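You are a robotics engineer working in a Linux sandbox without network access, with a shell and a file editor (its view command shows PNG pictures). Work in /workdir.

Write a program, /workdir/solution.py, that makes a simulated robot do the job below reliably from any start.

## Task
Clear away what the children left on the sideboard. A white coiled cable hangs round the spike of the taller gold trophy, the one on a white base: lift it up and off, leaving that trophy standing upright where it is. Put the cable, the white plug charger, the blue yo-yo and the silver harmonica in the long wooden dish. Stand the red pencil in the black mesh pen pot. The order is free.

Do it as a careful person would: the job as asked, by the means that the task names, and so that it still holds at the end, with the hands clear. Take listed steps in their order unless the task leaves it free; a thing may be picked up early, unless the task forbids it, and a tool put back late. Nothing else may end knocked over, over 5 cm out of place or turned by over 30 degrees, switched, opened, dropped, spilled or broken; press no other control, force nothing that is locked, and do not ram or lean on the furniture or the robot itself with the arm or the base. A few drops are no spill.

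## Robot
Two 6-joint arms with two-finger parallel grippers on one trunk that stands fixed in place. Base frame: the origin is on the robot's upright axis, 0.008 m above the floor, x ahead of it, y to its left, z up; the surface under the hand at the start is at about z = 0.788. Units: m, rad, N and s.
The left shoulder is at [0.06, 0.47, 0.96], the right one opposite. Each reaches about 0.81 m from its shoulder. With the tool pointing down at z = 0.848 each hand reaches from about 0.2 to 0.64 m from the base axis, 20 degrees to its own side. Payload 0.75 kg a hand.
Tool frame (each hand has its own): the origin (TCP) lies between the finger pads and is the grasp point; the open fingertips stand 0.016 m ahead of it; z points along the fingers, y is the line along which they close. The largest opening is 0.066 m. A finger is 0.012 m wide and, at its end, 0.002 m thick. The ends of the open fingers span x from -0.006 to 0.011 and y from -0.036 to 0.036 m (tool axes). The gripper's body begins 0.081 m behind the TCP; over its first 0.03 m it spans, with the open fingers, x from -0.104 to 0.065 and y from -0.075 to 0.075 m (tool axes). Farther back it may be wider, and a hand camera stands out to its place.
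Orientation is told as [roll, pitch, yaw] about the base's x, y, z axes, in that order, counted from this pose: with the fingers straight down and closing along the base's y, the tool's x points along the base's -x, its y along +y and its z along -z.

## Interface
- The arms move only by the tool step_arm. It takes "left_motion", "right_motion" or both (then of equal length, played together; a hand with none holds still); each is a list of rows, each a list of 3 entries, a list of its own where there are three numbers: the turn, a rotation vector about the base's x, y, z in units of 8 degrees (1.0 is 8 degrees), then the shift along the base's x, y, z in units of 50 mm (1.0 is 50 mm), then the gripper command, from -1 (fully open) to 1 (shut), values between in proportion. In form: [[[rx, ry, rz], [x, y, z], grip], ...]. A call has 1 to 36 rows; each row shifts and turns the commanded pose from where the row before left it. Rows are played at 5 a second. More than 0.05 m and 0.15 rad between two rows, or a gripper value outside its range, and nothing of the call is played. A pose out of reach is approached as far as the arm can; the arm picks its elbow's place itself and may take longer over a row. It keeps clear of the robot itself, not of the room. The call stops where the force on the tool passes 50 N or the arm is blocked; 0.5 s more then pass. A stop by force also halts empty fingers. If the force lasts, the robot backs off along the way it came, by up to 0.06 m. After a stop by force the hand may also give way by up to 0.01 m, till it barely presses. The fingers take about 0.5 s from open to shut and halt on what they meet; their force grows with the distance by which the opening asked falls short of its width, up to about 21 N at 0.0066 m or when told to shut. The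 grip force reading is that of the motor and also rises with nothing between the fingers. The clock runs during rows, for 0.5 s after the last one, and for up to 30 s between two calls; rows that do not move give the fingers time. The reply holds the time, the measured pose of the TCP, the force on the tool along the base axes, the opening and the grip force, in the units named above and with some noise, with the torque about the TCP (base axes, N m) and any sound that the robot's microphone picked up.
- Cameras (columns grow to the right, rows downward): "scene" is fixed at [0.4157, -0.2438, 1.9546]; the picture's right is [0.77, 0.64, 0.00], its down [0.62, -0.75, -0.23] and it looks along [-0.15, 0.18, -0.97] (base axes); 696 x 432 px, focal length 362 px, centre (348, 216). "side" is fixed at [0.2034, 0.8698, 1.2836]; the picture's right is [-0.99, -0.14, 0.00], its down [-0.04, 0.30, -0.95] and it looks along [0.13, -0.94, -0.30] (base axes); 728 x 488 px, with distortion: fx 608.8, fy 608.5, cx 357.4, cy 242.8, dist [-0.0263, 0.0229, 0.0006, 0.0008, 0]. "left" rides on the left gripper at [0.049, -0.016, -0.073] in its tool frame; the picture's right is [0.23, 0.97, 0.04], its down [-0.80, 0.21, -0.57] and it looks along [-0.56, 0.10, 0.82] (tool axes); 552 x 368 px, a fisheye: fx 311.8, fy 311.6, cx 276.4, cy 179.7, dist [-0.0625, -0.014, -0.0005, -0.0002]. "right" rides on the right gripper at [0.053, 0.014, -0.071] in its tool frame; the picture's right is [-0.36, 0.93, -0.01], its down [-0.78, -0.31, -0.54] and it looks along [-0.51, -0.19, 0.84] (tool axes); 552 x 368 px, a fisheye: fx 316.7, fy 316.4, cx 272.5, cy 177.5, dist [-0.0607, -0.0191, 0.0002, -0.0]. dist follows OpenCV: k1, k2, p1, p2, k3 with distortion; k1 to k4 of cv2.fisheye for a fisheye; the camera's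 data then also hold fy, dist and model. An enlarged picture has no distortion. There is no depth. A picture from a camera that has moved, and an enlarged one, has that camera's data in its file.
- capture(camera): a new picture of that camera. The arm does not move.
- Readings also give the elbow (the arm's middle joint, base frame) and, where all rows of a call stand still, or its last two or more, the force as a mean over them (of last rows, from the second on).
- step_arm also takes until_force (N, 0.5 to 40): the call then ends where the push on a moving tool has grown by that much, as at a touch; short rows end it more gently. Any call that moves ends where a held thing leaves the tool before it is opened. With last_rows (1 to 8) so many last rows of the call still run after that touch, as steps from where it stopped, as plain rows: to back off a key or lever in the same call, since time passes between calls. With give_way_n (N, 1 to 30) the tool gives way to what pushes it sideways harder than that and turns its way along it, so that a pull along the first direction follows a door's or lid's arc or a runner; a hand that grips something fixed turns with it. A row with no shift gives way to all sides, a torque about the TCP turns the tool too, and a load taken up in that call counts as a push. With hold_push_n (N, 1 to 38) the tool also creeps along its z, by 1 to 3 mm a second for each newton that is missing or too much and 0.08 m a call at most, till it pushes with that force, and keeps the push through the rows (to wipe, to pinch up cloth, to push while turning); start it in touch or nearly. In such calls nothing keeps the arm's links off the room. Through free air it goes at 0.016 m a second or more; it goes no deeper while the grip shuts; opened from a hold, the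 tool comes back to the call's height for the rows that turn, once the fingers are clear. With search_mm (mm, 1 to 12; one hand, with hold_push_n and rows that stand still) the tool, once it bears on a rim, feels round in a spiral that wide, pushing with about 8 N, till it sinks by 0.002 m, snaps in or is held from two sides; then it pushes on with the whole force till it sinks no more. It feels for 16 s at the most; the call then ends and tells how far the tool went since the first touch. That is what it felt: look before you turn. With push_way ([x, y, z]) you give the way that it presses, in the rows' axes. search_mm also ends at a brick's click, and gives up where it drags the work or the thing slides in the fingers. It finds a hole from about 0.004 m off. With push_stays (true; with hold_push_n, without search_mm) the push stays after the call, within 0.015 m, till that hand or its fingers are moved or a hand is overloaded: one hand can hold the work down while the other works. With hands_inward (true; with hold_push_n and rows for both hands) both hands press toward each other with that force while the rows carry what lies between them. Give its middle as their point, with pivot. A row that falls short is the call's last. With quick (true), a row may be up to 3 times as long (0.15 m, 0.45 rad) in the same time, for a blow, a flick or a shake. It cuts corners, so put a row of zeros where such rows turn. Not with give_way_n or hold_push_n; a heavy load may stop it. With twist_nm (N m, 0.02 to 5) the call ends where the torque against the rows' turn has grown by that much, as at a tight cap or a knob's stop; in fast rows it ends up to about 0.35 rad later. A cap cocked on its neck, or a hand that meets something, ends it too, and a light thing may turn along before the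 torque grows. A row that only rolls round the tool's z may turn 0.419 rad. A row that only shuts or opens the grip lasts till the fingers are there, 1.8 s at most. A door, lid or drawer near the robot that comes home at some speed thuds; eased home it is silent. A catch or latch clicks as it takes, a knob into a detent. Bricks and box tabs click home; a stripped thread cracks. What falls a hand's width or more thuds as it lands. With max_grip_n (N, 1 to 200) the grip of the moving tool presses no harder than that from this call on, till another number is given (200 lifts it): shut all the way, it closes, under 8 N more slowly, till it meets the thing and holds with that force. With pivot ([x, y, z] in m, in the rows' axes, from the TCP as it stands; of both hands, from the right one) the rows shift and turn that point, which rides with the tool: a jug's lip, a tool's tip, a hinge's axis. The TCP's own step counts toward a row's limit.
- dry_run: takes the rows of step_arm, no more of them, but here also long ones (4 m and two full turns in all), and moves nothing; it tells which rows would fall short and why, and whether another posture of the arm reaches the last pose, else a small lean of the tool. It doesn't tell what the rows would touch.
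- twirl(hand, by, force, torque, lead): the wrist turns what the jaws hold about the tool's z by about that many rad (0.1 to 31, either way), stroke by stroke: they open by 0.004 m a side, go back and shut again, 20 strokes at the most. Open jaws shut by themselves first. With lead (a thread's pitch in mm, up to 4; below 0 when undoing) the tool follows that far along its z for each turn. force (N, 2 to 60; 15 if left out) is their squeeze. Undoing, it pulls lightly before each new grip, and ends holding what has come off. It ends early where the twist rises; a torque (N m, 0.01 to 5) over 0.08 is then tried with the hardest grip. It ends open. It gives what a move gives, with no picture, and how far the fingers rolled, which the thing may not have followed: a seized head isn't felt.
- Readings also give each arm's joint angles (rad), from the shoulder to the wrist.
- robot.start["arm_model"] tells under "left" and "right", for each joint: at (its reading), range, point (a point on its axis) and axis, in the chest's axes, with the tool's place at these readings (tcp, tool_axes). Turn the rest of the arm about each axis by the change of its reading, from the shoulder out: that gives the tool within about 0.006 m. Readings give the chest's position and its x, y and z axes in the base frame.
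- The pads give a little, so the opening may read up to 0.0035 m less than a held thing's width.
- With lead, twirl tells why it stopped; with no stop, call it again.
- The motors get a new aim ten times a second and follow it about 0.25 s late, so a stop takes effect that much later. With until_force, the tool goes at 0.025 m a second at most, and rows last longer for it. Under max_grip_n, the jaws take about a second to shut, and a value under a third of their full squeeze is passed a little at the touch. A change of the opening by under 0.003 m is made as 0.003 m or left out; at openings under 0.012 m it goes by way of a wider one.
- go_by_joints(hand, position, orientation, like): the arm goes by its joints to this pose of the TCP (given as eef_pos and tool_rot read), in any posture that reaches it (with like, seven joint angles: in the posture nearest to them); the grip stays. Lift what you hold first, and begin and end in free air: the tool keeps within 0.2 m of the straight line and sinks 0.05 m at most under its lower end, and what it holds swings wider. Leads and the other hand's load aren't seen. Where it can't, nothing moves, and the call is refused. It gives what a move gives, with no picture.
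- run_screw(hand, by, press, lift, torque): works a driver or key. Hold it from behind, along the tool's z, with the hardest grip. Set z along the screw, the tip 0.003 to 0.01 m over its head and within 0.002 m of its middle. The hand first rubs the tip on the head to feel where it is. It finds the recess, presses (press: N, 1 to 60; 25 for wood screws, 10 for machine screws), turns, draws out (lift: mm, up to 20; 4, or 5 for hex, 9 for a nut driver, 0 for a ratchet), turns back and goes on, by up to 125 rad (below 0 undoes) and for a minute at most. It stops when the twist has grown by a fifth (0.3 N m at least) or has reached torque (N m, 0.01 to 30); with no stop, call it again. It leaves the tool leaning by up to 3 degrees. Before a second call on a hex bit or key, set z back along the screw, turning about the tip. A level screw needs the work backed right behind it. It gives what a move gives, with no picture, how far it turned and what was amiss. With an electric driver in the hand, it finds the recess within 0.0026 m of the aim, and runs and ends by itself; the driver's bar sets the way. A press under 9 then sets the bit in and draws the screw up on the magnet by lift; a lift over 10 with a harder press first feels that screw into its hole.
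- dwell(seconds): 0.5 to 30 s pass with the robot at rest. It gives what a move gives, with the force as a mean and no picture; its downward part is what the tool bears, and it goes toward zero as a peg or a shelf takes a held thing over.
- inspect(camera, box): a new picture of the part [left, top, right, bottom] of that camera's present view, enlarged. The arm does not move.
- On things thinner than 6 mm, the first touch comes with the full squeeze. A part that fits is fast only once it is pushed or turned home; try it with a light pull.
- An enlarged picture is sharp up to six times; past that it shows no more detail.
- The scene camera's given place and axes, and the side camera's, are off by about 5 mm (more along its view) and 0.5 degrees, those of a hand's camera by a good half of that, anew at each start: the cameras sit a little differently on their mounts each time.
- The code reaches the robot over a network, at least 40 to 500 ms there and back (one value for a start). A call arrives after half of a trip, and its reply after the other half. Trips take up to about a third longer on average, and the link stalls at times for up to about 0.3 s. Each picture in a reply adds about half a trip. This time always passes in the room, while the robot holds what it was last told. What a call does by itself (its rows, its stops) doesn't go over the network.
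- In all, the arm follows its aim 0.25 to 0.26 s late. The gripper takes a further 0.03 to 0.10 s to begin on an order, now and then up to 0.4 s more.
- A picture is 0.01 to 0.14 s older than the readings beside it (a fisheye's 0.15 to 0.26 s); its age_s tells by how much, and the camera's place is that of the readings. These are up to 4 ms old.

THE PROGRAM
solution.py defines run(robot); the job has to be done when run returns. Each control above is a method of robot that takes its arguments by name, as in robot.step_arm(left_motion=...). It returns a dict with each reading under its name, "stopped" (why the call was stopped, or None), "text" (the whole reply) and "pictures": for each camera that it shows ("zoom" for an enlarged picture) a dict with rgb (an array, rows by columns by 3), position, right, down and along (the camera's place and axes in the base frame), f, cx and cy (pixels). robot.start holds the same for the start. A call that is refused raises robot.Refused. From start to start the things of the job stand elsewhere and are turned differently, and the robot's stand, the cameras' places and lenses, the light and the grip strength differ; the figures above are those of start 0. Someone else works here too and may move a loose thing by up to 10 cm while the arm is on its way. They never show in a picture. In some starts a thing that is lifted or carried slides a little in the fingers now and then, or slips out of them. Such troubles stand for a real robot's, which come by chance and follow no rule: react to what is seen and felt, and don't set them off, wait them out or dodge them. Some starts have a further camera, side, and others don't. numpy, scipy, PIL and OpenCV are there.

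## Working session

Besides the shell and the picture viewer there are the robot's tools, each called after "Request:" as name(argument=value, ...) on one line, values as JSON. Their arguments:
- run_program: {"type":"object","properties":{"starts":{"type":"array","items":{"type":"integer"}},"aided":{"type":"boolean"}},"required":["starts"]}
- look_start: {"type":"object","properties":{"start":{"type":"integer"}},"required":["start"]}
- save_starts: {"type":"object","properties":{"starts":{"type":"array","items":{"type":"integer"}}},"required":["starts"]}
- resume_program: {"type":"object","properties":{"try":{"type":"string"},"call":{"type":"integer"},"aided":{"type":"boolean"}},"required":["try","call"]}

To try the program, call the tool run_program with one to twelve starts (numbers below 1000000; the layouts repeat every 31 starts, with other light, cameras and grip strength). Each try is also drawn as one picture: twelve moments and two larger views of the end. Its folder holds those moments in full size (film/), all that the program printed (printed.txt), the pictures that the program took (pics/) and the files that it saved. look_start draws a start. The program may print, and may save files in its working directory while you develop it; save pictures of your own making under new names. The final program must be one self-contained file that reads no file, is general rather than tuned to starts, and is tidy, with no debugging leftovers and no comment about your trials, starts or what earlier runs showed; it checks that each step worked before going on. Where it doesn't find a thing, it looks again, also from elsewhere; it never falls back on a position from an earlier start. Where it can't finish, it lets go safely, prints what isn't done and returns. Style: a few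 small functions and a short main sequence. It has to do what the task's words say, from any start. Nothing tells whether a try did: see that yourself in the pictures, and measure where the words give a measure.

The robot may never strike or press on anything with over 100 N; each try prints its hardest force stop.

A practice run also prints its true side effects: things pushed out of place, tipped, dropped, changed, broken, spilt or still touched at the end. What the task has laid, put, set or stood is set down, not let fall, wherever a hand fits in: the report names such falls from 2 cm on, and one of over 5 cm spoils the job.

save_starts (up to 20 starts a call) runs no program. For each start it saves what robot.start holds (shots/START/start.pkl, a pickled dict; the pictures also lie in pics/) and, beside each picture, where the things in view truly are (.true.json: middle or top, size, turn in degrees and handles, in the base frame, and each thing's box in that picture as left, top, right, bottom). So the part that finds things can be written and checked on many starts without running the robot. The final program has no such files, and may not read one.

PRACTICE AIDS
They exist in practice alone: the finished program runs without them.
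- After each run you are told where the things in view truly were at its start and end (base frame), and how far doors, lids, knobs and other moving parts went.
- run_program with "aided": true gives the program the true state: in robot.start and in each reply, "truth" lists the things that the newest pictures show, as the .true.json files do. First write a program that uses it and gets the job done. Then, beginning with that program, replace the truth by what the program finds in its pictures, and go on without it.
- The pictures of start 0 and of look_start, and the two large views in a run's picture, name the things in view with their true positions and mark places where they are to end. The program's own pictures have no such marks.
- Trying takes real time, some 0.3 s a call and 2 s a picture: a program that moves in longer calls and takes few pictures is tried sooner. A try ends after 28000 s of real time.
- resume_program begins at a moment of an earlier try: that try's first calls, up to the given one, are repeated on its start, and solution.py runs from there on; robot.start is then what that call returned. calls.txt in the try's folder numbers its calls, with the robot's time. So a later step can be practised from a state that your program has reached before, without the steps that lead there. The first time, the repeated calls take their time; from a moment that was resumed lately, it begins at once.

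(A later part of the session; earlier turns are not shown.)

Request:
run_program(starts=[503112,507352,511604,515860,520116,524355,528608,532829,537085,541346,545597,549830])

```text
start 503112: the program ran to its end; ended at 727 s after 354 calls; force stops 0; side effects: none; picture: runs/030_start503112/film.png
truly, at the start (base frame, m): coiled cable middle [0.429, 0.181, 1.014]; carved wooden dish middle [0.607, -0.288, 0.821], turned -112.0 degrees; plug charger middle [0.578, -0.009, 0.81], turned -168.0 degrees; yo-yo middle [0.334, 0.187, 0.815], turned -16.0 degrees; harmonica middle [0.348, -0.123, 0.807], turned 30.0 degrees; coloured pencil middle [0.452, -0.064, 0.8], turned -94.0 degrees; pen pot middle [0.337, -0.374, 0.846], turned 114.0 degrees; trophy middle [0.425, 0.189, 0.96], turned -78.0 degrees; framed certificate middle [0.69, 0.08, 0.927], turned -94.0 degrees
truly, at the end (base frame, m): coiled cable middle [0.608, -0.288, 0.812]; carved wooden dish middle [0.603, -0.286, 0.821], turned -114.0 degrees; plug charger middle [0.561, -0.355, 0.819], turned 139.0 degrees; yo-yo middle [0.636, -0.213, 0.824], turned -113.0 degrees; harmonica middle [0.608, -0.273, 0.83], turned 107.0 degrees; coloured pencil middle [0.339, -0.347, 0.874], turned -7.0 degrees; pen pot middle [0.337, -0.374, 0.846], turned 114.0 degrees; trophy middle [0.424, 0.193, 0.96], turned -78.0 degrees
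truly, parts that move: disc player power button slides from 0 (shut) to 3 (open) mm: -0 at the start, -0 to -0 on the way, -0 at the end; disc player play button slides from 0 (shut) to 3 (open) mm: -0 at the start, -0 to -0 on the way, -0 at the end; disc player eject button slides from 0 (shut) to 3 (open) mm: -0 at the start, -0 to -0 on the way, -0 at the end; sliding window catch slides from 0 (shut) to 20 (open) mm: 20 at the start, 20 to 20 on the way, 20 at the end; disc tray slides from 0 (shut) to 148 (open) mm: 0 at the start, 0 to 0 on the way, 0 at the end

start 507352: the program ran to its end; ended at 624 s after 287 calls; force stops 0; side effects: none; picture: runs/030_start507352/film.png
truly, at the start (base frame, m): coiled cable middle [0.546, 0.381, 1.031]; carved wooden dish middle [0.592, -0.098, 0.827], turned -100.0 degrees; plug charger middle [0.551, 0.107, 0.816], turned 71.0 degrees; yo-yo middle [0.336, 0.22, 0.82], turned 168.0 degrees; harmonica middle [0.422, -0.158, 0.814], turned 49.0 degrees; coloured pencil middle [0.445, 0.005, 0.807], turned -92.0 degrees; pen pot middle [0.38, -0.32, 0.853], turned -136.0 degrees; trophy middle [0.553, 0.384, 0.974], turned -166.0 degrees; disc player eject button middle [0.418, 0.686, 0.834], slid to -0.0 (shut 0.0, open 0.003); disc player play button middle [0.414, 0.599, 0.834], slid to -0.0 (shut 0.0, open 0.003); disc tray middle [0.496, 0.781, 0.828], slid to 0.0 (shut 0.0, open 0.148); disc player middle [0.53, 0.71, 0.832], turned -92.0 degrees
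truly, at the end (base frame, m): coiled cable middle [0.588, -0.119, 0.818]; carved wooden dish middle [0.591, -0.1, 0.827], turned -100.0 degrees; plug charger middle [0.582, -0.186, 0.829], turned -11.0 degrees; yo-yo middle [0.599, -0.028, 0.829], turned 140.0 degrees; harmonica middle [0.582, -0.133, 0.836], turned 130.0 degrees; coloured pencil middle [0.384, -0.329, 0.871], turned 25.0 degrees; pen pot middle [0.38, -0.32, 0.853], turned -136.0 degrees; trophy middle [0.552, 0.383, 0.974], turned -166.0 degrees
truly, parts that move: disc player eject button slides from 0 (shut) to 3 (open) mm: -0 at the start, -0 to -0 on the way, -0 at the end; disc player play button slides from 0 (shut) to 3 (open) mm: -0 at the start, -0 to -0 on the way, -0 at the end; disc tray slides from 0 (shut) to 148 (open) mm: 0 at the start, 0 to 0 on the way, 0 at the end; disc player power button slides from 0 (shut) to 3 (open) mm: -0 at the start, -0 to -0 on the way, -0 at the end; sliding window catch slides from 0 (shut) to 20 (open) mm: 20 at the start, 20 to 20 on the way, 20 at the end; louvred window shutter slides from 0 (shut) to 560 (open) mm: 0 at the start, 0 to 0 on the way, 0 at the end; sideboard second sliding door slides from 0 (shut) to 580 (open) mm: 0 at the start, 0 to 0 on the way, 0 at the end

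start 511604: the program ran to its end; ended at 535 s after 288 calls; force stops 0; side effects: none; picture: runs/030_start511604/film.png
truly, at the start (base frame, m): coiled cable middle [0.524, 0.317, 0.997], turned 79.0 degrees; carved wooden dish middle [0.625, -0.106, 0.82], turned -105.0 degrees; plug charger middle [0.448, 0.22, 0.805], turned 116.0 degrees; yo-yo middle [0.339, 0.172, 0.811], turned -12.0 degrees; harmonica middle [0.471, -0.055, 0.805], turned -9.0 degrees; coloured pencil middle [0.474, 0.098, 0.798], turned -93.0 degrees; pen pot middle [0.328, -0.211, 0.843], turned 13.0 degrees; trophy middle [0.518, 0.277, 0.954], turned 79.0 degrees; television middle [0.419, -0.752, 1.047], turned -93.0 degrees
truly, at the end (base frame, m): coiled cable middle [0.62, -0.115, 0.811], turned -91.0 degrees; carved wooden dish middle [0.622, -0.107, 0.82], turned -105.0 degrees; plug charger middle [0.602, -0.197, 0.815], turned -19.0 degrees; yo-yo middle [0.638, -0.024, 0.821], turned -65.0 degrees; harmonica middle [0.624, -0.095, 0.829], turned 15.0 degrees; coloured pencil middle [0.329, -0.222, 0.862], turned -4.0 degrees; pen pot middle [0.328, -0.211, 0.843], turned 13.0 degrees; trophy middle [0.515, 0.276, 0.954], turned 77.0 degrees
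truly, parts that move: disc player power button slides from 0 (shut) to 3 (open) mm: -0 at the start, -0 to -0 on the way, -0 at the end; sliding window catch slides from 0 (shut) to 20 (open) mm: 20 at the start, 20 to 20 on the way, 20 at the end; disc player play button slides from 0 (shut) to 3 (open) mm: -0 at the start, -0 to -0 on the way, -0 at the end; sideboard second sliding door slides from 0 (shut) to 580 (open) mm: 0 at the start, 0 to 0 on the way, 0 at the end

start 515860: the program ran to its end; ended at 496 s after 269 calls; force stops 0; side effects: none; picture: runs/030_start515860/film.png
truly, at the start (base frame, m): coiled cable middle [0.496, 0.393, 1.004], turned 80.0 degrees; carved wooden dish middle [0.7, -0.181, 0.814], turned -71.0 degrees; plug charger middle [0.549, 0.139, 0.804], turned -147.0 degrees; yo-yo middle [0.429, 0.09, 0.811], turned 26.0 degrees; harmonica middle [0.516, -0.151, 0.803], turned 138.0 degrees; coloured pencil middle [0.544, 0.03, 0.795], turned -92.0 degrees; pen pot middle [0.488, -0.339, 0.841], turned -68.0 degrees; trophy middle [0.488, 0.356, 0.955], turned 81.0 degrees; disc player power button middle [0.511, 0.59, 0.822], slid to -0.0 (shut 0.0, open 0.003); disc player play button middle [0.512, 0.625, 0.822], slid to -0.0 (shut 0.0, open 0.003); television middle [0.499, -0.821, 1.044], turned -92.0 degrees
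truly, at the end (base frame, m): coiled cable middle [0.702, -0.196, 0.807], turned 114.0 degrees; carved wooden dish middle [0.697, -0.184, 0.814], turned -71.0 degrees; plug charger middle [0.728, -0.26, 0.816], turned 12.0 degrees; yo-yo middle [0.676, -0.118, 0.819], turned -8.0 degrees; harmonica middle [0.706, -0.213, 0.824], turned 168.0 degrees; coloured pencil middle [0.486, -0.338, 0.871], turned 60.0 degrees; pen pot middle [0.488, -0.339, 0.841], turned -68.0 degrees; trophy middle [0.488, 0.358, 0.955], turned 81.0 degrees
truly, parts that move: disc player power button slides from 0 (shut) to 3 (open) mm: -0 at the start, -0 to -0 on the way, -0 at the end; disc player play button slides from 0 (shut) to 3 (open) mm: -0 at the start, -0 to -0 on the way, -0 at the end; disc player eject button slides from 0 (shut) to 3 (open) mm: -0 at the start, -0 to -0 on the way, -0 at the end; sliding window catch slides from 0 (shut) to 20 (open) mm: 20 at the start, 20 to 20 on the way, 20 at the end

start 520116: the program ran to its end; ended at 479 s after 240 calls; force stops 0; side effects: none; picture: runs/030_start520116/film.png
truly, at the start (base frame, m): coiled cable middle [0.388, 0.211, 1.006], turned -168.0 degrees; carved wooden dish middle [0.652, -0.126, 0.815], turned 90.0 degrees; plug charger middle [0.476, 0.048, 0.8], turned -58.0 degrees; yo-yo middle [0.375, 0.031, 0.808], turned 1.0 degrees; harmonica middle [0.316, -0.009, 0.8], turned -64.0 degrees; coloured pencil middle [0.455, -0.033, 0.793], turned -84.0 degrees; pen pot middle [0.349, -0.224, 0.838], turned 136.0 degrees; trophy middle [0.413, 0.215, 0.95], turned -169.0 degrees; disc player power button middle [0.345, 0.517, 0.819], slid to -0.0 (shut 0.0, open 0.003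); disc player play button middle [0.341, 0.552, 0.819], slid to -0.0 (shut 0.0, open 0.003); disc player eject button middle [0.332, 0.638, 0.819], slid to -0.0 (shut 0.0, open 0.003); disc player middle [0.441, 0.678, 0.817], turned -84.0 degrees
truly, at the end (base frame, m): coiled cable middle [0.65, -0.133, 0.806], turned -77.0 degrees; carved wooden dish middle [0.648, -0.126, 0.815], turned 91.0 degrees; plug charger middle [0.646, -0.216, 0.81], turned -175.0 degrees; yo-yo middle [0.64, -0.043, 0.817], turned 26.0 degrees; harmonica middle [0.646, -0.112, 0.825], turned -136.0 degrees; coloured pencil middle [0.356, -0.216, 0.857], turned -160.0 degrees; pen pot middle [0.35, -0.224, 0.838], turned 136.0 degrees; trophy middle [0.413, 0.215, 0.95], turned -169.0 degrees
truly, parts that move: disc player power button slides from 0 (shut) to 3 (open) mm: -0 at the start, -0 to -0 on the way, -0 at the end; disc player play button slides from 0 (shut) to 3 (open) mm: -0 at the start, -0 to -0 on the way, -0 at the end; disc player eject button slides from 0 (shut) to 3 (open) mm: -0 at the start, -0 to -0 on the way, -0 at the end; disc tray slides from 0 (shut) to 148 (open) mm: 0 at the start, 0 to 0 on the way, 0 at the end; sliding window catch slides from 0 (shut) to 20 (open) mm: 20 at the start, 20 to 20 on the way, 20 at the end; sideboard second sliding door slides from 0 (shut) to 580 (open) mm: 0 at the start, 0 to 0 on the way, 0 at the end

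start 524355: the program ran to its end; ended at 639 s after 309 calls; force stops 0; side effects: none; picture: runs/030_start524355/film.png
truly, at the start (base frame, m): coiled cable middle [0.553, 0.241, 1.022]; carved wooden dish middle [0.591, -0.173, 0.82], turned 105.0 degrees; plug charger middle [0.489, 0.15, 0.81], turned -58.0 degrees; yo-yo middle [0.366, 0.272, 0.817], turned 117.0 degrees; harmonica middle [0.289, -0.02, 0.809], turned 8.0 degrees; coloured pencil middle [0.443, 0.069, 0.801], turned -95.0 degrees; pen pot middle [0.325, -0.173, 0.846], turned -32.0 degrees; trophy middle [0.552, 0.25, 0.966], turned -88.0 degrees; disc player play button middle [0.445, 0.664, 0.827], slid to -0.0 (shut 0.0, open 0.003); disc player power button middle [0.442, 0.629, 0.827], slid to -0.0 (shut 0.0, open 0.003); disc player eject button middle [0.453, 0.751, 0.827], slid to -0.0 (shut 0.0, open 0.003)
truly, at the end (base frame, m): coiled cable middle [0.595, -0.169, 0.811]; carved wooden dish middle [0.591, -0.172, 0.82], turned 104.0 degrees; plug charger middle [0.608, -0.238, 0.819], turned 142.0 degrees; yo-yo middle [0.572, -0.093, 0.829], turned -156.0 degrees; harmonica middle [0.587, -0.158, 0.83], turned -118.0 degrees; coloured pencil middle [0.323, -0.184, 0.865], turned 10.0 degrees; pen pot middle [0.325, -0.173, 0.846], turned -32.0 degrees; trophy middle [0.552, 0.25, 0.966], turned -88.0 degrees
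truly, parts that move: disc player play button slides from 0 (shut) to 3 (open) mm: -0 at the start, -0 to -0 on the way, -0 at the end; disc player power button slides from 0 (shut) to 3 (open) mm: -0 at the start, -0 to -0 on the way, -0 at the end; disc player eject button slides from 0 (shut) to 3 (open) mm: -0 at the start, -0 to -0 on the way, -0 at the end; sliding window catch slides from 0 (shut) to 20 (open) mm: 20 at the start, 20 to 20 on the way, 20 at the end

start 528608: the program ran to its end; ended at 496 s after 240 calls; force stops 0; side effects: none; picture: runs/030_start528608/film.png
truly, at the start (base frame, m): coiled cable middle [0.492, 0.374, 1.003], turned 111.0 degrees; carved wooden dish middle [0.528, -0.207, 0.821], turned -80.0 degrees; plug charger middle [0.308, 0.024, 0.81], turned 64.0 degrees; yo-yo middle [0.334, 0.266, 0.815], turned -143.0 degrees; harmonica middle [0.311, -0.07, 0.808], turned -132.0 degrees; coloured pencil middle [0.418, -0.009, 0.801], turned -91.0 degrees; pen pot middle [0.33, -0.313, 0.847], turned 41.0 degrees; trophy middle [0.507, 0.339, 0.956], turned 109.0 degrees; disc player power button middle [0.378, 0.55, 0.828], slid to -0.0 (shut 0.0, open 0.003); disc player play button middle [0.379, 0.585, 0.828], slid to -0.0 (shut 0.0, open 0.003); disc player eject button middle [0.381, 0.672, 0.828], slid to -0.0 (shut 0.0, open 0.003); disc player middle [0.494, 0.697, 0.826], turned -91.0 degrees
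truly, at the end (base frame, m): coiled cable middle [0.531, -0.218, 0.813], turned -66.0 degrees; carved wooden dish middle [0.529, -0.214, 0.821], turned -80.0 degrees; plug charger middle [0.547, -0.29, 0.824], turned -69.0 degrees; yo-yo middle [0.514, -0.142, 0.824], turned -86.0 degrees; harmonica middle [0.528, -0.2, 0.83], turned -32.0 degrees; coloured pencil middle [0.328, -0.323, 0.865], turned 1.0 degrees; pen pot middle [0.33, -0.313, 0.847], turned 41.0 degrees; trophy middle [0.507, 0.335, 0.956], turned 110.0 degrees
truly, parts that move: disc player power button slides from 0 (shut) to 3 (open) mm: -0 at the start, -0 to -0 on the way, -0 at the end; disc player play button slides from 0 (shut) to 3 (open) mm: -0 at the start, -0 to -0 on the way, -0 at the end; disc player eject button slides from 0 (shut) to 3 (open) mm: -0 at the start, -0 to -0 on the way, -0 at the end; sliding window catch slides from 0 (shut) to 20 (open) mm: 20 at the start, 20 to 20 on the way, 20 at the end

start 532829: the program ran to its end; ended at 582 s after 315 calls; force stops 0; side effects: none; picture: runs/030_start532829/film.png
truly, at the start (base frame, m): coiled cable middle [0.399, 0.427, 0.989], turned -154.0 degrees; carved wooden dish middle [0.588, -0.131, 0.811], turned -115.0 degrees; plug charger middle [0.388, 0.242, 0.8], turned 102.0 degrees; yo-yo middle [0.463, 0.227, 0.804], turned -126.0 degrees; harmonica middle [0.289, -0.003, 0.797], turned -114.0 degrees; coloured pencil middle [0.443, 0.069, 0.791], turned -86.0 degrees; pen pot middle [0.344, -0.24, 0.836], turned 29.0 degrees; trophy middle [0.435, 0.444, 0.945], turned -154.0 degrees; television middle [0.484, -0.782, 1.04], turned -86.0 degrees
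truly, at the end (base frame, m): coiled cable middle [0.582, -0.14, 0.803], turned -129.0 degrees; carved wooden dish middle [0.582, -0.139, 0.811], turned -115.0 degrees; plug charger middle [0.55, -0.217, 0.809], turned -33.0 degrees; yo-yo middle [0.616, -0.065, 0.813], turned -80.0 degrees; harmonica middle [0.592, -0.119, 0.821], turned -159.0 degrees; coloured pencil middle [0.345, -0.244, 0.866], turned 172.0 degrees; pen pot middle [0.344, -0.24, 0.836], turned 29.0 degrees; trophy middle [0.437, 0.436, 0.945], turned -174.0 degrees
truly, parts that move: sliding window catch slides from 0 (shut) to 20 (open) mm: 20 at the start, 20 to 20 on the way, 20 at the end; disc player power button slides from 0 (shut) to 3 (open) mm: -0 at the start, -0 to -0 on the way, -0 at the end; disc player play button slides from 0 (shut) to 3 (open) mm: -0 at the start, -0 to -0 on the way, -0 at the end; disc player eject button slides from 0 (shut) to 3 (open) mm: -0 at the start, -0 to -0 on the way, -0 at the end; disc tray slides from 0 (shut) to 148 (open) mm: 0 at the start, 0 to 0 on the way, 0 at the end; sideboard second sliding door slides from 0 (shut) to 580 (open) mm: 0 at the start, 0 to 0 on the way, 0 at the end

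start 537085: the program ran to its end; ended at 429 s after 222 calls; force stops 0; side effects: none; picture: runs/030_start537085/film.png
truly, at the start (base frame, m): coiled cable middle [0.538, 0.204, 1.029], turned -143.0 degrees; carved wooden dish middle [0.578, -0.087, 0.824], turned -101.0 degrees; plug charger middle [0.325, 0.106, 0.813], turned -158.0 degrees; yo-yo middle [0.381, 0.268, 0.817], turned -116.0 degrees; harmonica middle [0.317, -0.085, 0.81], turned -116.0 degrees; coloured pencil middle [0.442, 0.0, 0.803], turned -87.0 degrees; pen pot middle [0.463, -0.34, 0.849], turned -95.0 degrees; trophy middle [0.55, 0.213, 0.971], turned -143.0 degrees; disc player eject button middle [0.349, 0.675, 0.83], slid to -0.0 (shut 0.0, open 0.003); disc player play button middle [0.354, 0.589, 0.83], slid to -0.0 (shut 0.0, open 0.003); disc player power button middle [0.356, 0.554, 0.83], slid to -0.0 (shut 0.0, open 0.003); disc tray middle [0.417, 0.778, 0.824], slid to 0.0 (shut 0.0, open 0.148); disc player middle [0.459, 0.71, 0.828], turned -87.0 degrees; television middle [0.479, -0.852, 1.052], turned -87.0 degrees
truly, at the end (base frame, m): coiled cable middle [0.577, -0.085, 0.816], turned -90.0 degrees; carved wooden dish middle [0.579, -0.082, 0.824], turned -101.0 degrees; plug charger middle [0.559, -0.166, 0.825], turned -177.0 degrees; yo-yo middle [0.591, -0.002, 0.826], turned 165.0 degrees; harmonica middle [0.573, -0.08, 0.833], turned -124.0 degrees; coloured pencil middle [0.467, -0.35, 0.868], turned 36.0 degrees; pen pot middle [0.463, -0.34, 0.849], turned -95.0 degrees; trophy middle [0.551, 0.211, 0.971], turned -143.0 degrees
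truly, parts that move: disc player eject button slides from 0 (shut) to 3 (open) mm: -0 at the start, -0 to -0 on the way, -0 at the end; disc player play button slides from 0 (shut) to 3 (open) mm: -0 at the start, -0 to -0 on the way, -0 at the end; disc player power button slides from 0 (shut) to 3 (open) mm: -0 at the start, -0 to -0 on the way, -0 at the end; disc tray slides from 0 (shut) to 148 (open) mm: 0 at the start, 0 to 0 on the way, 0 at the end; sliding window catch slides from 0 (shut) to 20 (open) mm: 20 at the start, 20 to 20 on the way, 20 at the end

start 541346: the program ran to its end; ended at 670 s after 346 calls; force stops 0; side effects: none; picture: runs/030_start541346/film.png
truly, at the start (base frame, m): coiled cable middle [0.413, 0.335, 0.998], turned -119.0 degrees; carved wooden dish middle [0.644, -0.186, 0.812], turned -107.0 degrees; plug charger middle [0.516, 0.199, 0.8], turned -63.0 degrees; yo-yo middle [0.369, 0.067, 0.807], turned -59.0 degrees; harmonica middle [0.421, -0.079, 0.799], turned -27.0 degrees; coloured pencil middle [0.462, 0.0, 0.791], turned -85.0 degrees; pen pot middle [0.384, -0.219, 0.837], turned 132.0 degrees; trophy middle [0.44, 0.364, 0.95], turned -114.0 degrees
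truly, at the end (base frame, m): coiled cable middle [0.65, -0.186, 0.804], turned -109.0 degrees; carved wooden dish middle [0.645, -0.187, 0.812], turned -108.0 degrees; plug charger middle [0.618, -0.268, 0.817], turned -113.0 degrees; yo-yo middle [0.678, -0.108, 0.819], turned -120.0 degrees; harmonica middle [0.659, -0.177, 0.822], turned 39.0 degrees; coloured pencil middle [0.381, -0.209, 0.855], turned 67.0 degrees; pen pot middle [0.384, -0.219, 0.837], turned 132.0 degrees; trophy middle [0.439, 0.364, 0.95], turned -114.0 degrees
truly, parts that move: disc player power button slides from 0 (shut) to 3 (open) mm: -0 at the start, -0 to -0 on the way, -0 at the end; disc player play button slides from 0 (shut) to 3 (open) mm: -0 at the start, -0 to -0 on the way, -0 at the end; disc player eject button slides from 0 (shut) to 3 (open) mm: -0 at the start, -0 to -0 on the way, -0 at the end; sliding window catch slides from 0 (shut) to 20 (open) mm: 20 at the start, 20 to 20 on the way, 20 at the end

start 545597: the program ran to its end; ended at 489 s after 245 calls; force stops 0; side effects: none; picture: runs/030_start545597/film.png
truly, at the start (base frame, m): coiled cable middle [0.524, 0.084, 1.018]; carved wooden dish middle [0.529, -0.144, 0.812], turned -92.0 degrees; plug charger middle [0.413, 0.125, 0.801], turned -121.0 degrees; yo-yo middle [0.301, -0.011, 0.807], turned 170.0 degrees; harmonica middle [0.296, -0.189, 0.8], turned -35.0 degrees; coloured pencil middle [0.434, -0.029, 0.792], turned -91.0 degrees; pen pot middle [0.375, -0.384, 0.838], turned 35.0 degrees; trophy middle [0.533, 0.087, 0.961], turned -172.0 degrees; disc player eject button middle [0.4, 0.652, 0.819], slid to -0.0 (shut 0.0, open 0.003); disc player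 play button middle [0.397, 0.565, 0.819], slid to -0.0 (shut 0.0, open 0.003); disc player power button middle [0.396, 0.53, 0.819], slid to -0.0 (shut 0.0, open 0.003); disc tray middle [0.477, 0.748, 0.813], slid to 0.0 (shut 0.0, open 0.148); disc player middle [0.512, 0.677, 0.817], turned -91.0 degrees; disc player plug middle [0.708, 0.614, 0.855], turned -91.0 degrees; disc player cord middle [0.659, 0.576, 0.797]
truly, at the end (base frame, m): coiled cable middle [0.529, -0.142, 0.803]; carved wooden dish middle [0.529, -0.144, 0.812], turned -91.0 degrees; plug charger middle [0.524, -0.225, 0.81], turned 173.0 degrees; yo-yo middle [0.533, -0.065, 0.819], turned 154.0 degrees; harmonica middle [0.531, -0.128, 0.822], turned 144.0 degrees; coloured pencil middle [0.367, -0.359, 0.866], turned 37.0 degrees; pen pot middle [0.375, -0.383, 0.838], turned 35.0 degrees; trophy middle [0.538, 0.085, 0.961], turned -173.0 degrees
truly, parts that move: disc player eject button slides from 0 (shut) to 3 (open) mm: -0 at the start, -0 to -0 on the way, -0 at the end; disc player play button slides from 0 (shut) to 3 (open) mm: -0 at the start, -0 to -0 on the way, -0 at the end; disc player power button slides from 0 (shut) to 3 (open) mm: -0 at the start, -0 to -0 on the way, -0 at the end; disc tray slides from 0 (shut) to 148 (open) mm: 0 at the start, 0 to 0 on the way, 0 at the end; sliding window catch slides from 0 (shut) to 20 (open) mm: 20 at the start, 20 to 20 on the way, 20 at the end

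start 549830: the program ran to its end; ended at 575 s after 282 calls; force stops 0; side effects: none; picture: runs/030_start549830/film.png
truly, at the start (base frame, m): coiled cable middle [0.596, 0.38, 1.003], turned 151.0 degrees; carved wooden dish middle [0.661, -0.223, 0.829], turned 96.0 degrees; plug charger middle [0.533, 0.058, 0.816], turned 80.0 degrees; yo-yo middle [0.425, 0.217, 0.82], turned 0.0 degrees; harmonica middle [0.531, -0.234, 0.814], turned 98.0 degrees; coloured pencil middle [0.514, -0.037, 0.807], turned -95.0 degrees; pen pot middle [0.441, -0.4, 0.853], turned 18.0 degrees; trophy middle [0.631, 0.36, 0.962], turned 152.0 degrees; disc player power button middle [0.506, 0.524, 0.834], slid to -0.0 (shut 0.0, open 0.003); disc player play button middle [0.509, 0.559, 0.834], slid to -0.0 (shut 0.0, open 0.003); disc player eject button middle [0.516, 0.645, 0.834], slid to -0.0 (shut 0.0, open 0.003)
truly, at the end (base frame, m): coiled cable middle [0.668, -0.232, 0.821], turned -83.0 degrees; carved wooden dish middle [0.66, -0.227, 0.829], turned 96.0 degrees; plug charger middle [0.672, -0.316, 0.825], turned 10.0 degrees; yo-yo middle [0.655, -0.14, 0.83], turned -66.0 degrees; harmonica middle [0.664, -0.213, 0.839], turned 39.0 degrees; coloured pencil middle [0.448, -0.407, 0.871], turned -18.0 degrees; pen pot middle [0.441, -0.4, 0.853], turned 18.0 degrees; trophy middle [0.631, 0.36, 0.962], turned 152.0 degrees
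truly, parts that move: disc player power button slides from 0 (shut) to 3 (open) mm: -0 at the start, -0 to -0 on the way, -0 at the end; disc player play button slides from 0 (shut) to 3 (open) mm: -0 at the start, -0 to -0 on the way, -0 at the end; disc player eject button slides from 0 (shut) to 3 (open) mm: -0 at the start, -0 to -0 on the way, -0 at the end; disc tray slides from 0 (shut) to 148 (open) mm: 0 at the start, 0 to 0 on the way, 0 at the end
```

```bash
cd /workdir && cmp solution.py dev/final_v4.py && echo same; cat runs/030_*/printed.txt; cd dev && python3 v32.py end 030 && cp ../view/m1.png ../view/m4.png
```

```text
same
{'503112': 9, '507352': 7, '511604': 7, '515860': 7, '520116': 6, '524355': 9, '528608': 6, '532829': 8, '537085': 6, '541346': 9, '545597': 6, '549830': 7}
```

View /workdir/view/m4.png

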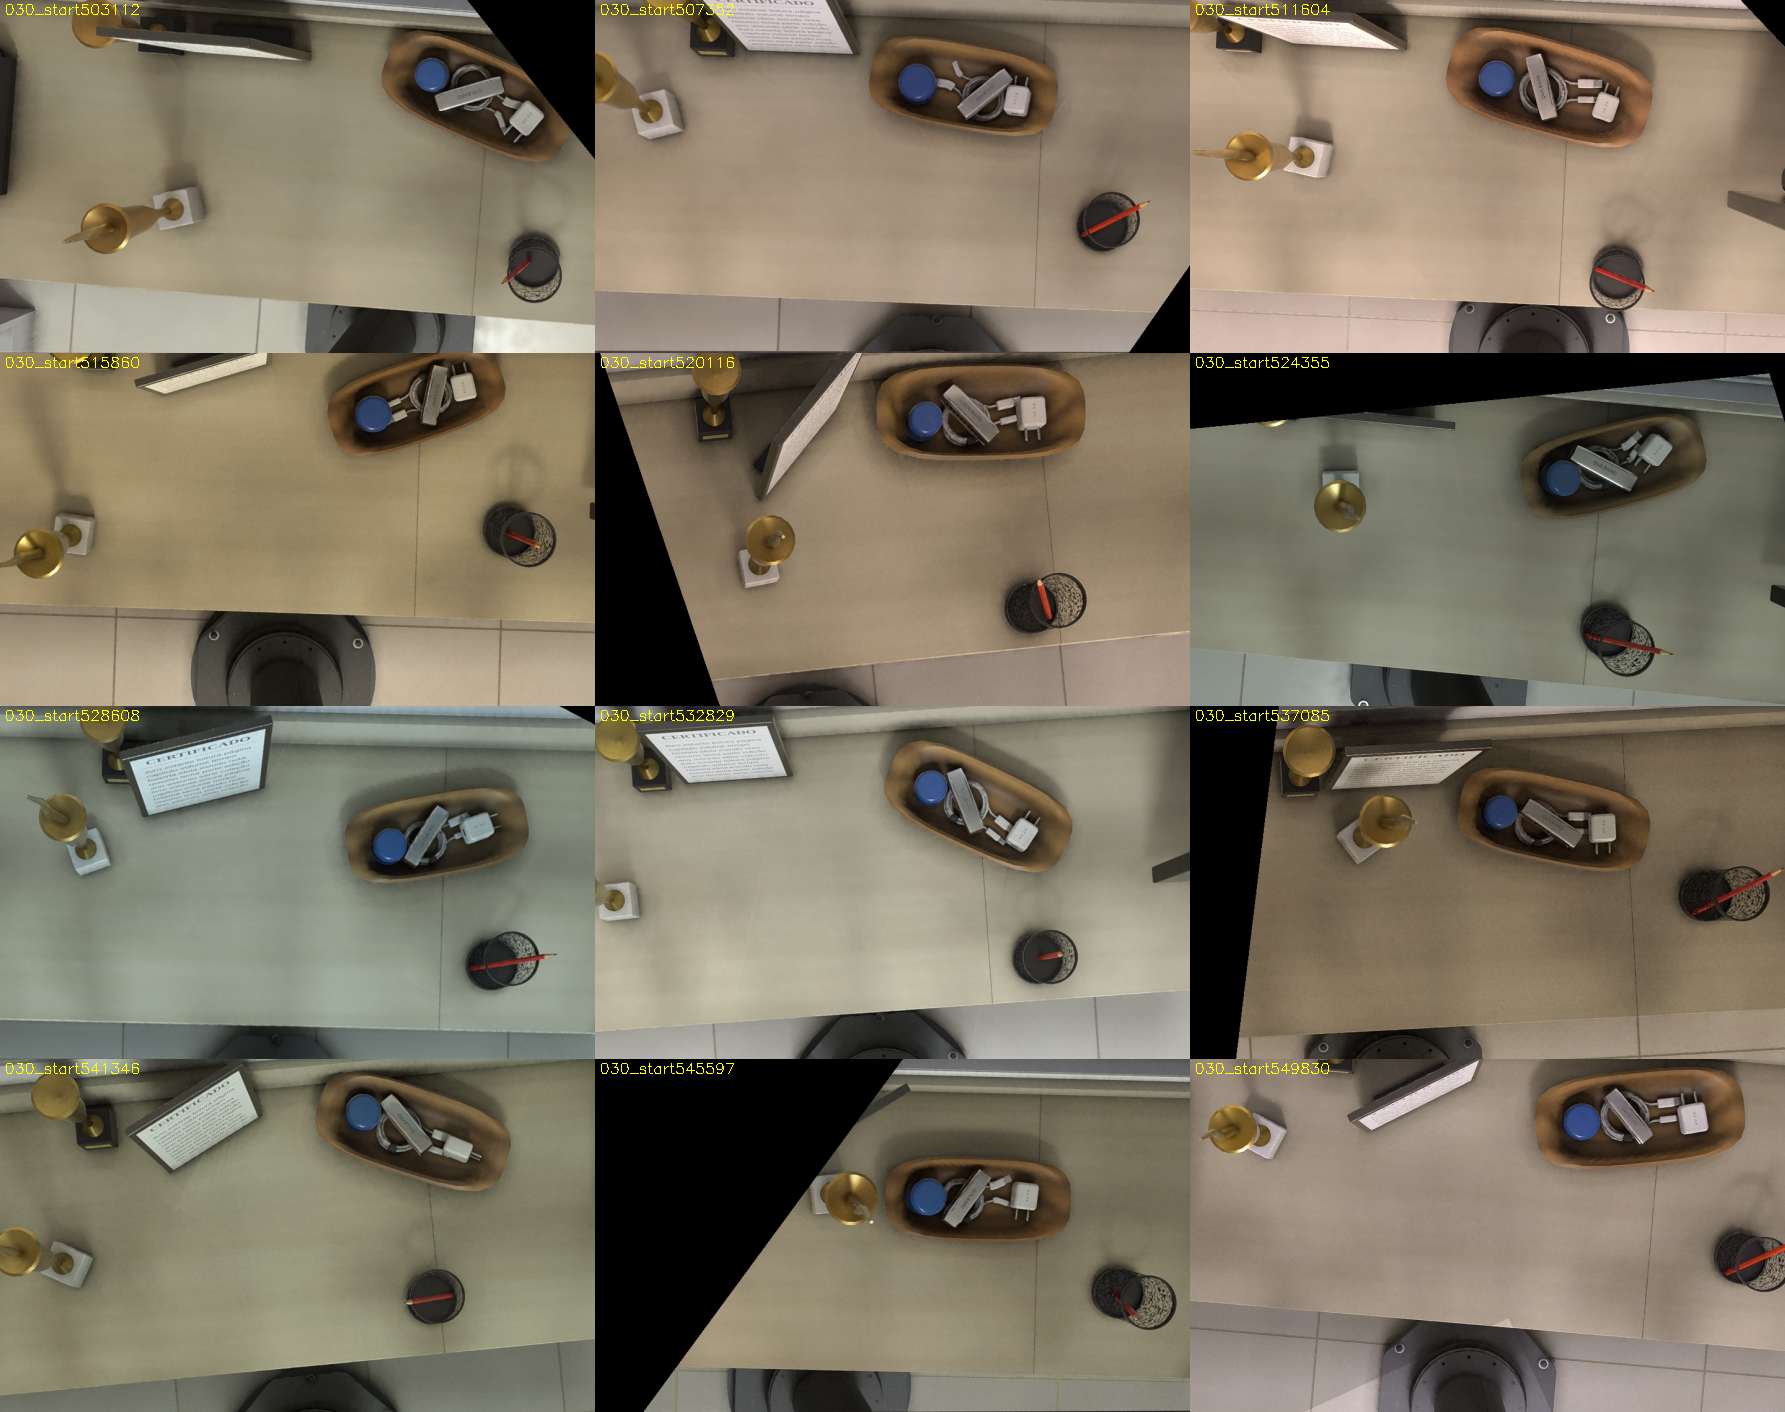

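```bash
cd /workdir/dev && python3 v32.py all 030_start503112 030_start524355 030_start541346 030_start532829 && cp ../view/m1.png ../view/m5.png && python3 v32.py all 030_start507352 030_start511604 030_start515860 030_start549830 && cp ../view/m1.png ../view/m6.png
```

```text
(no output)
```

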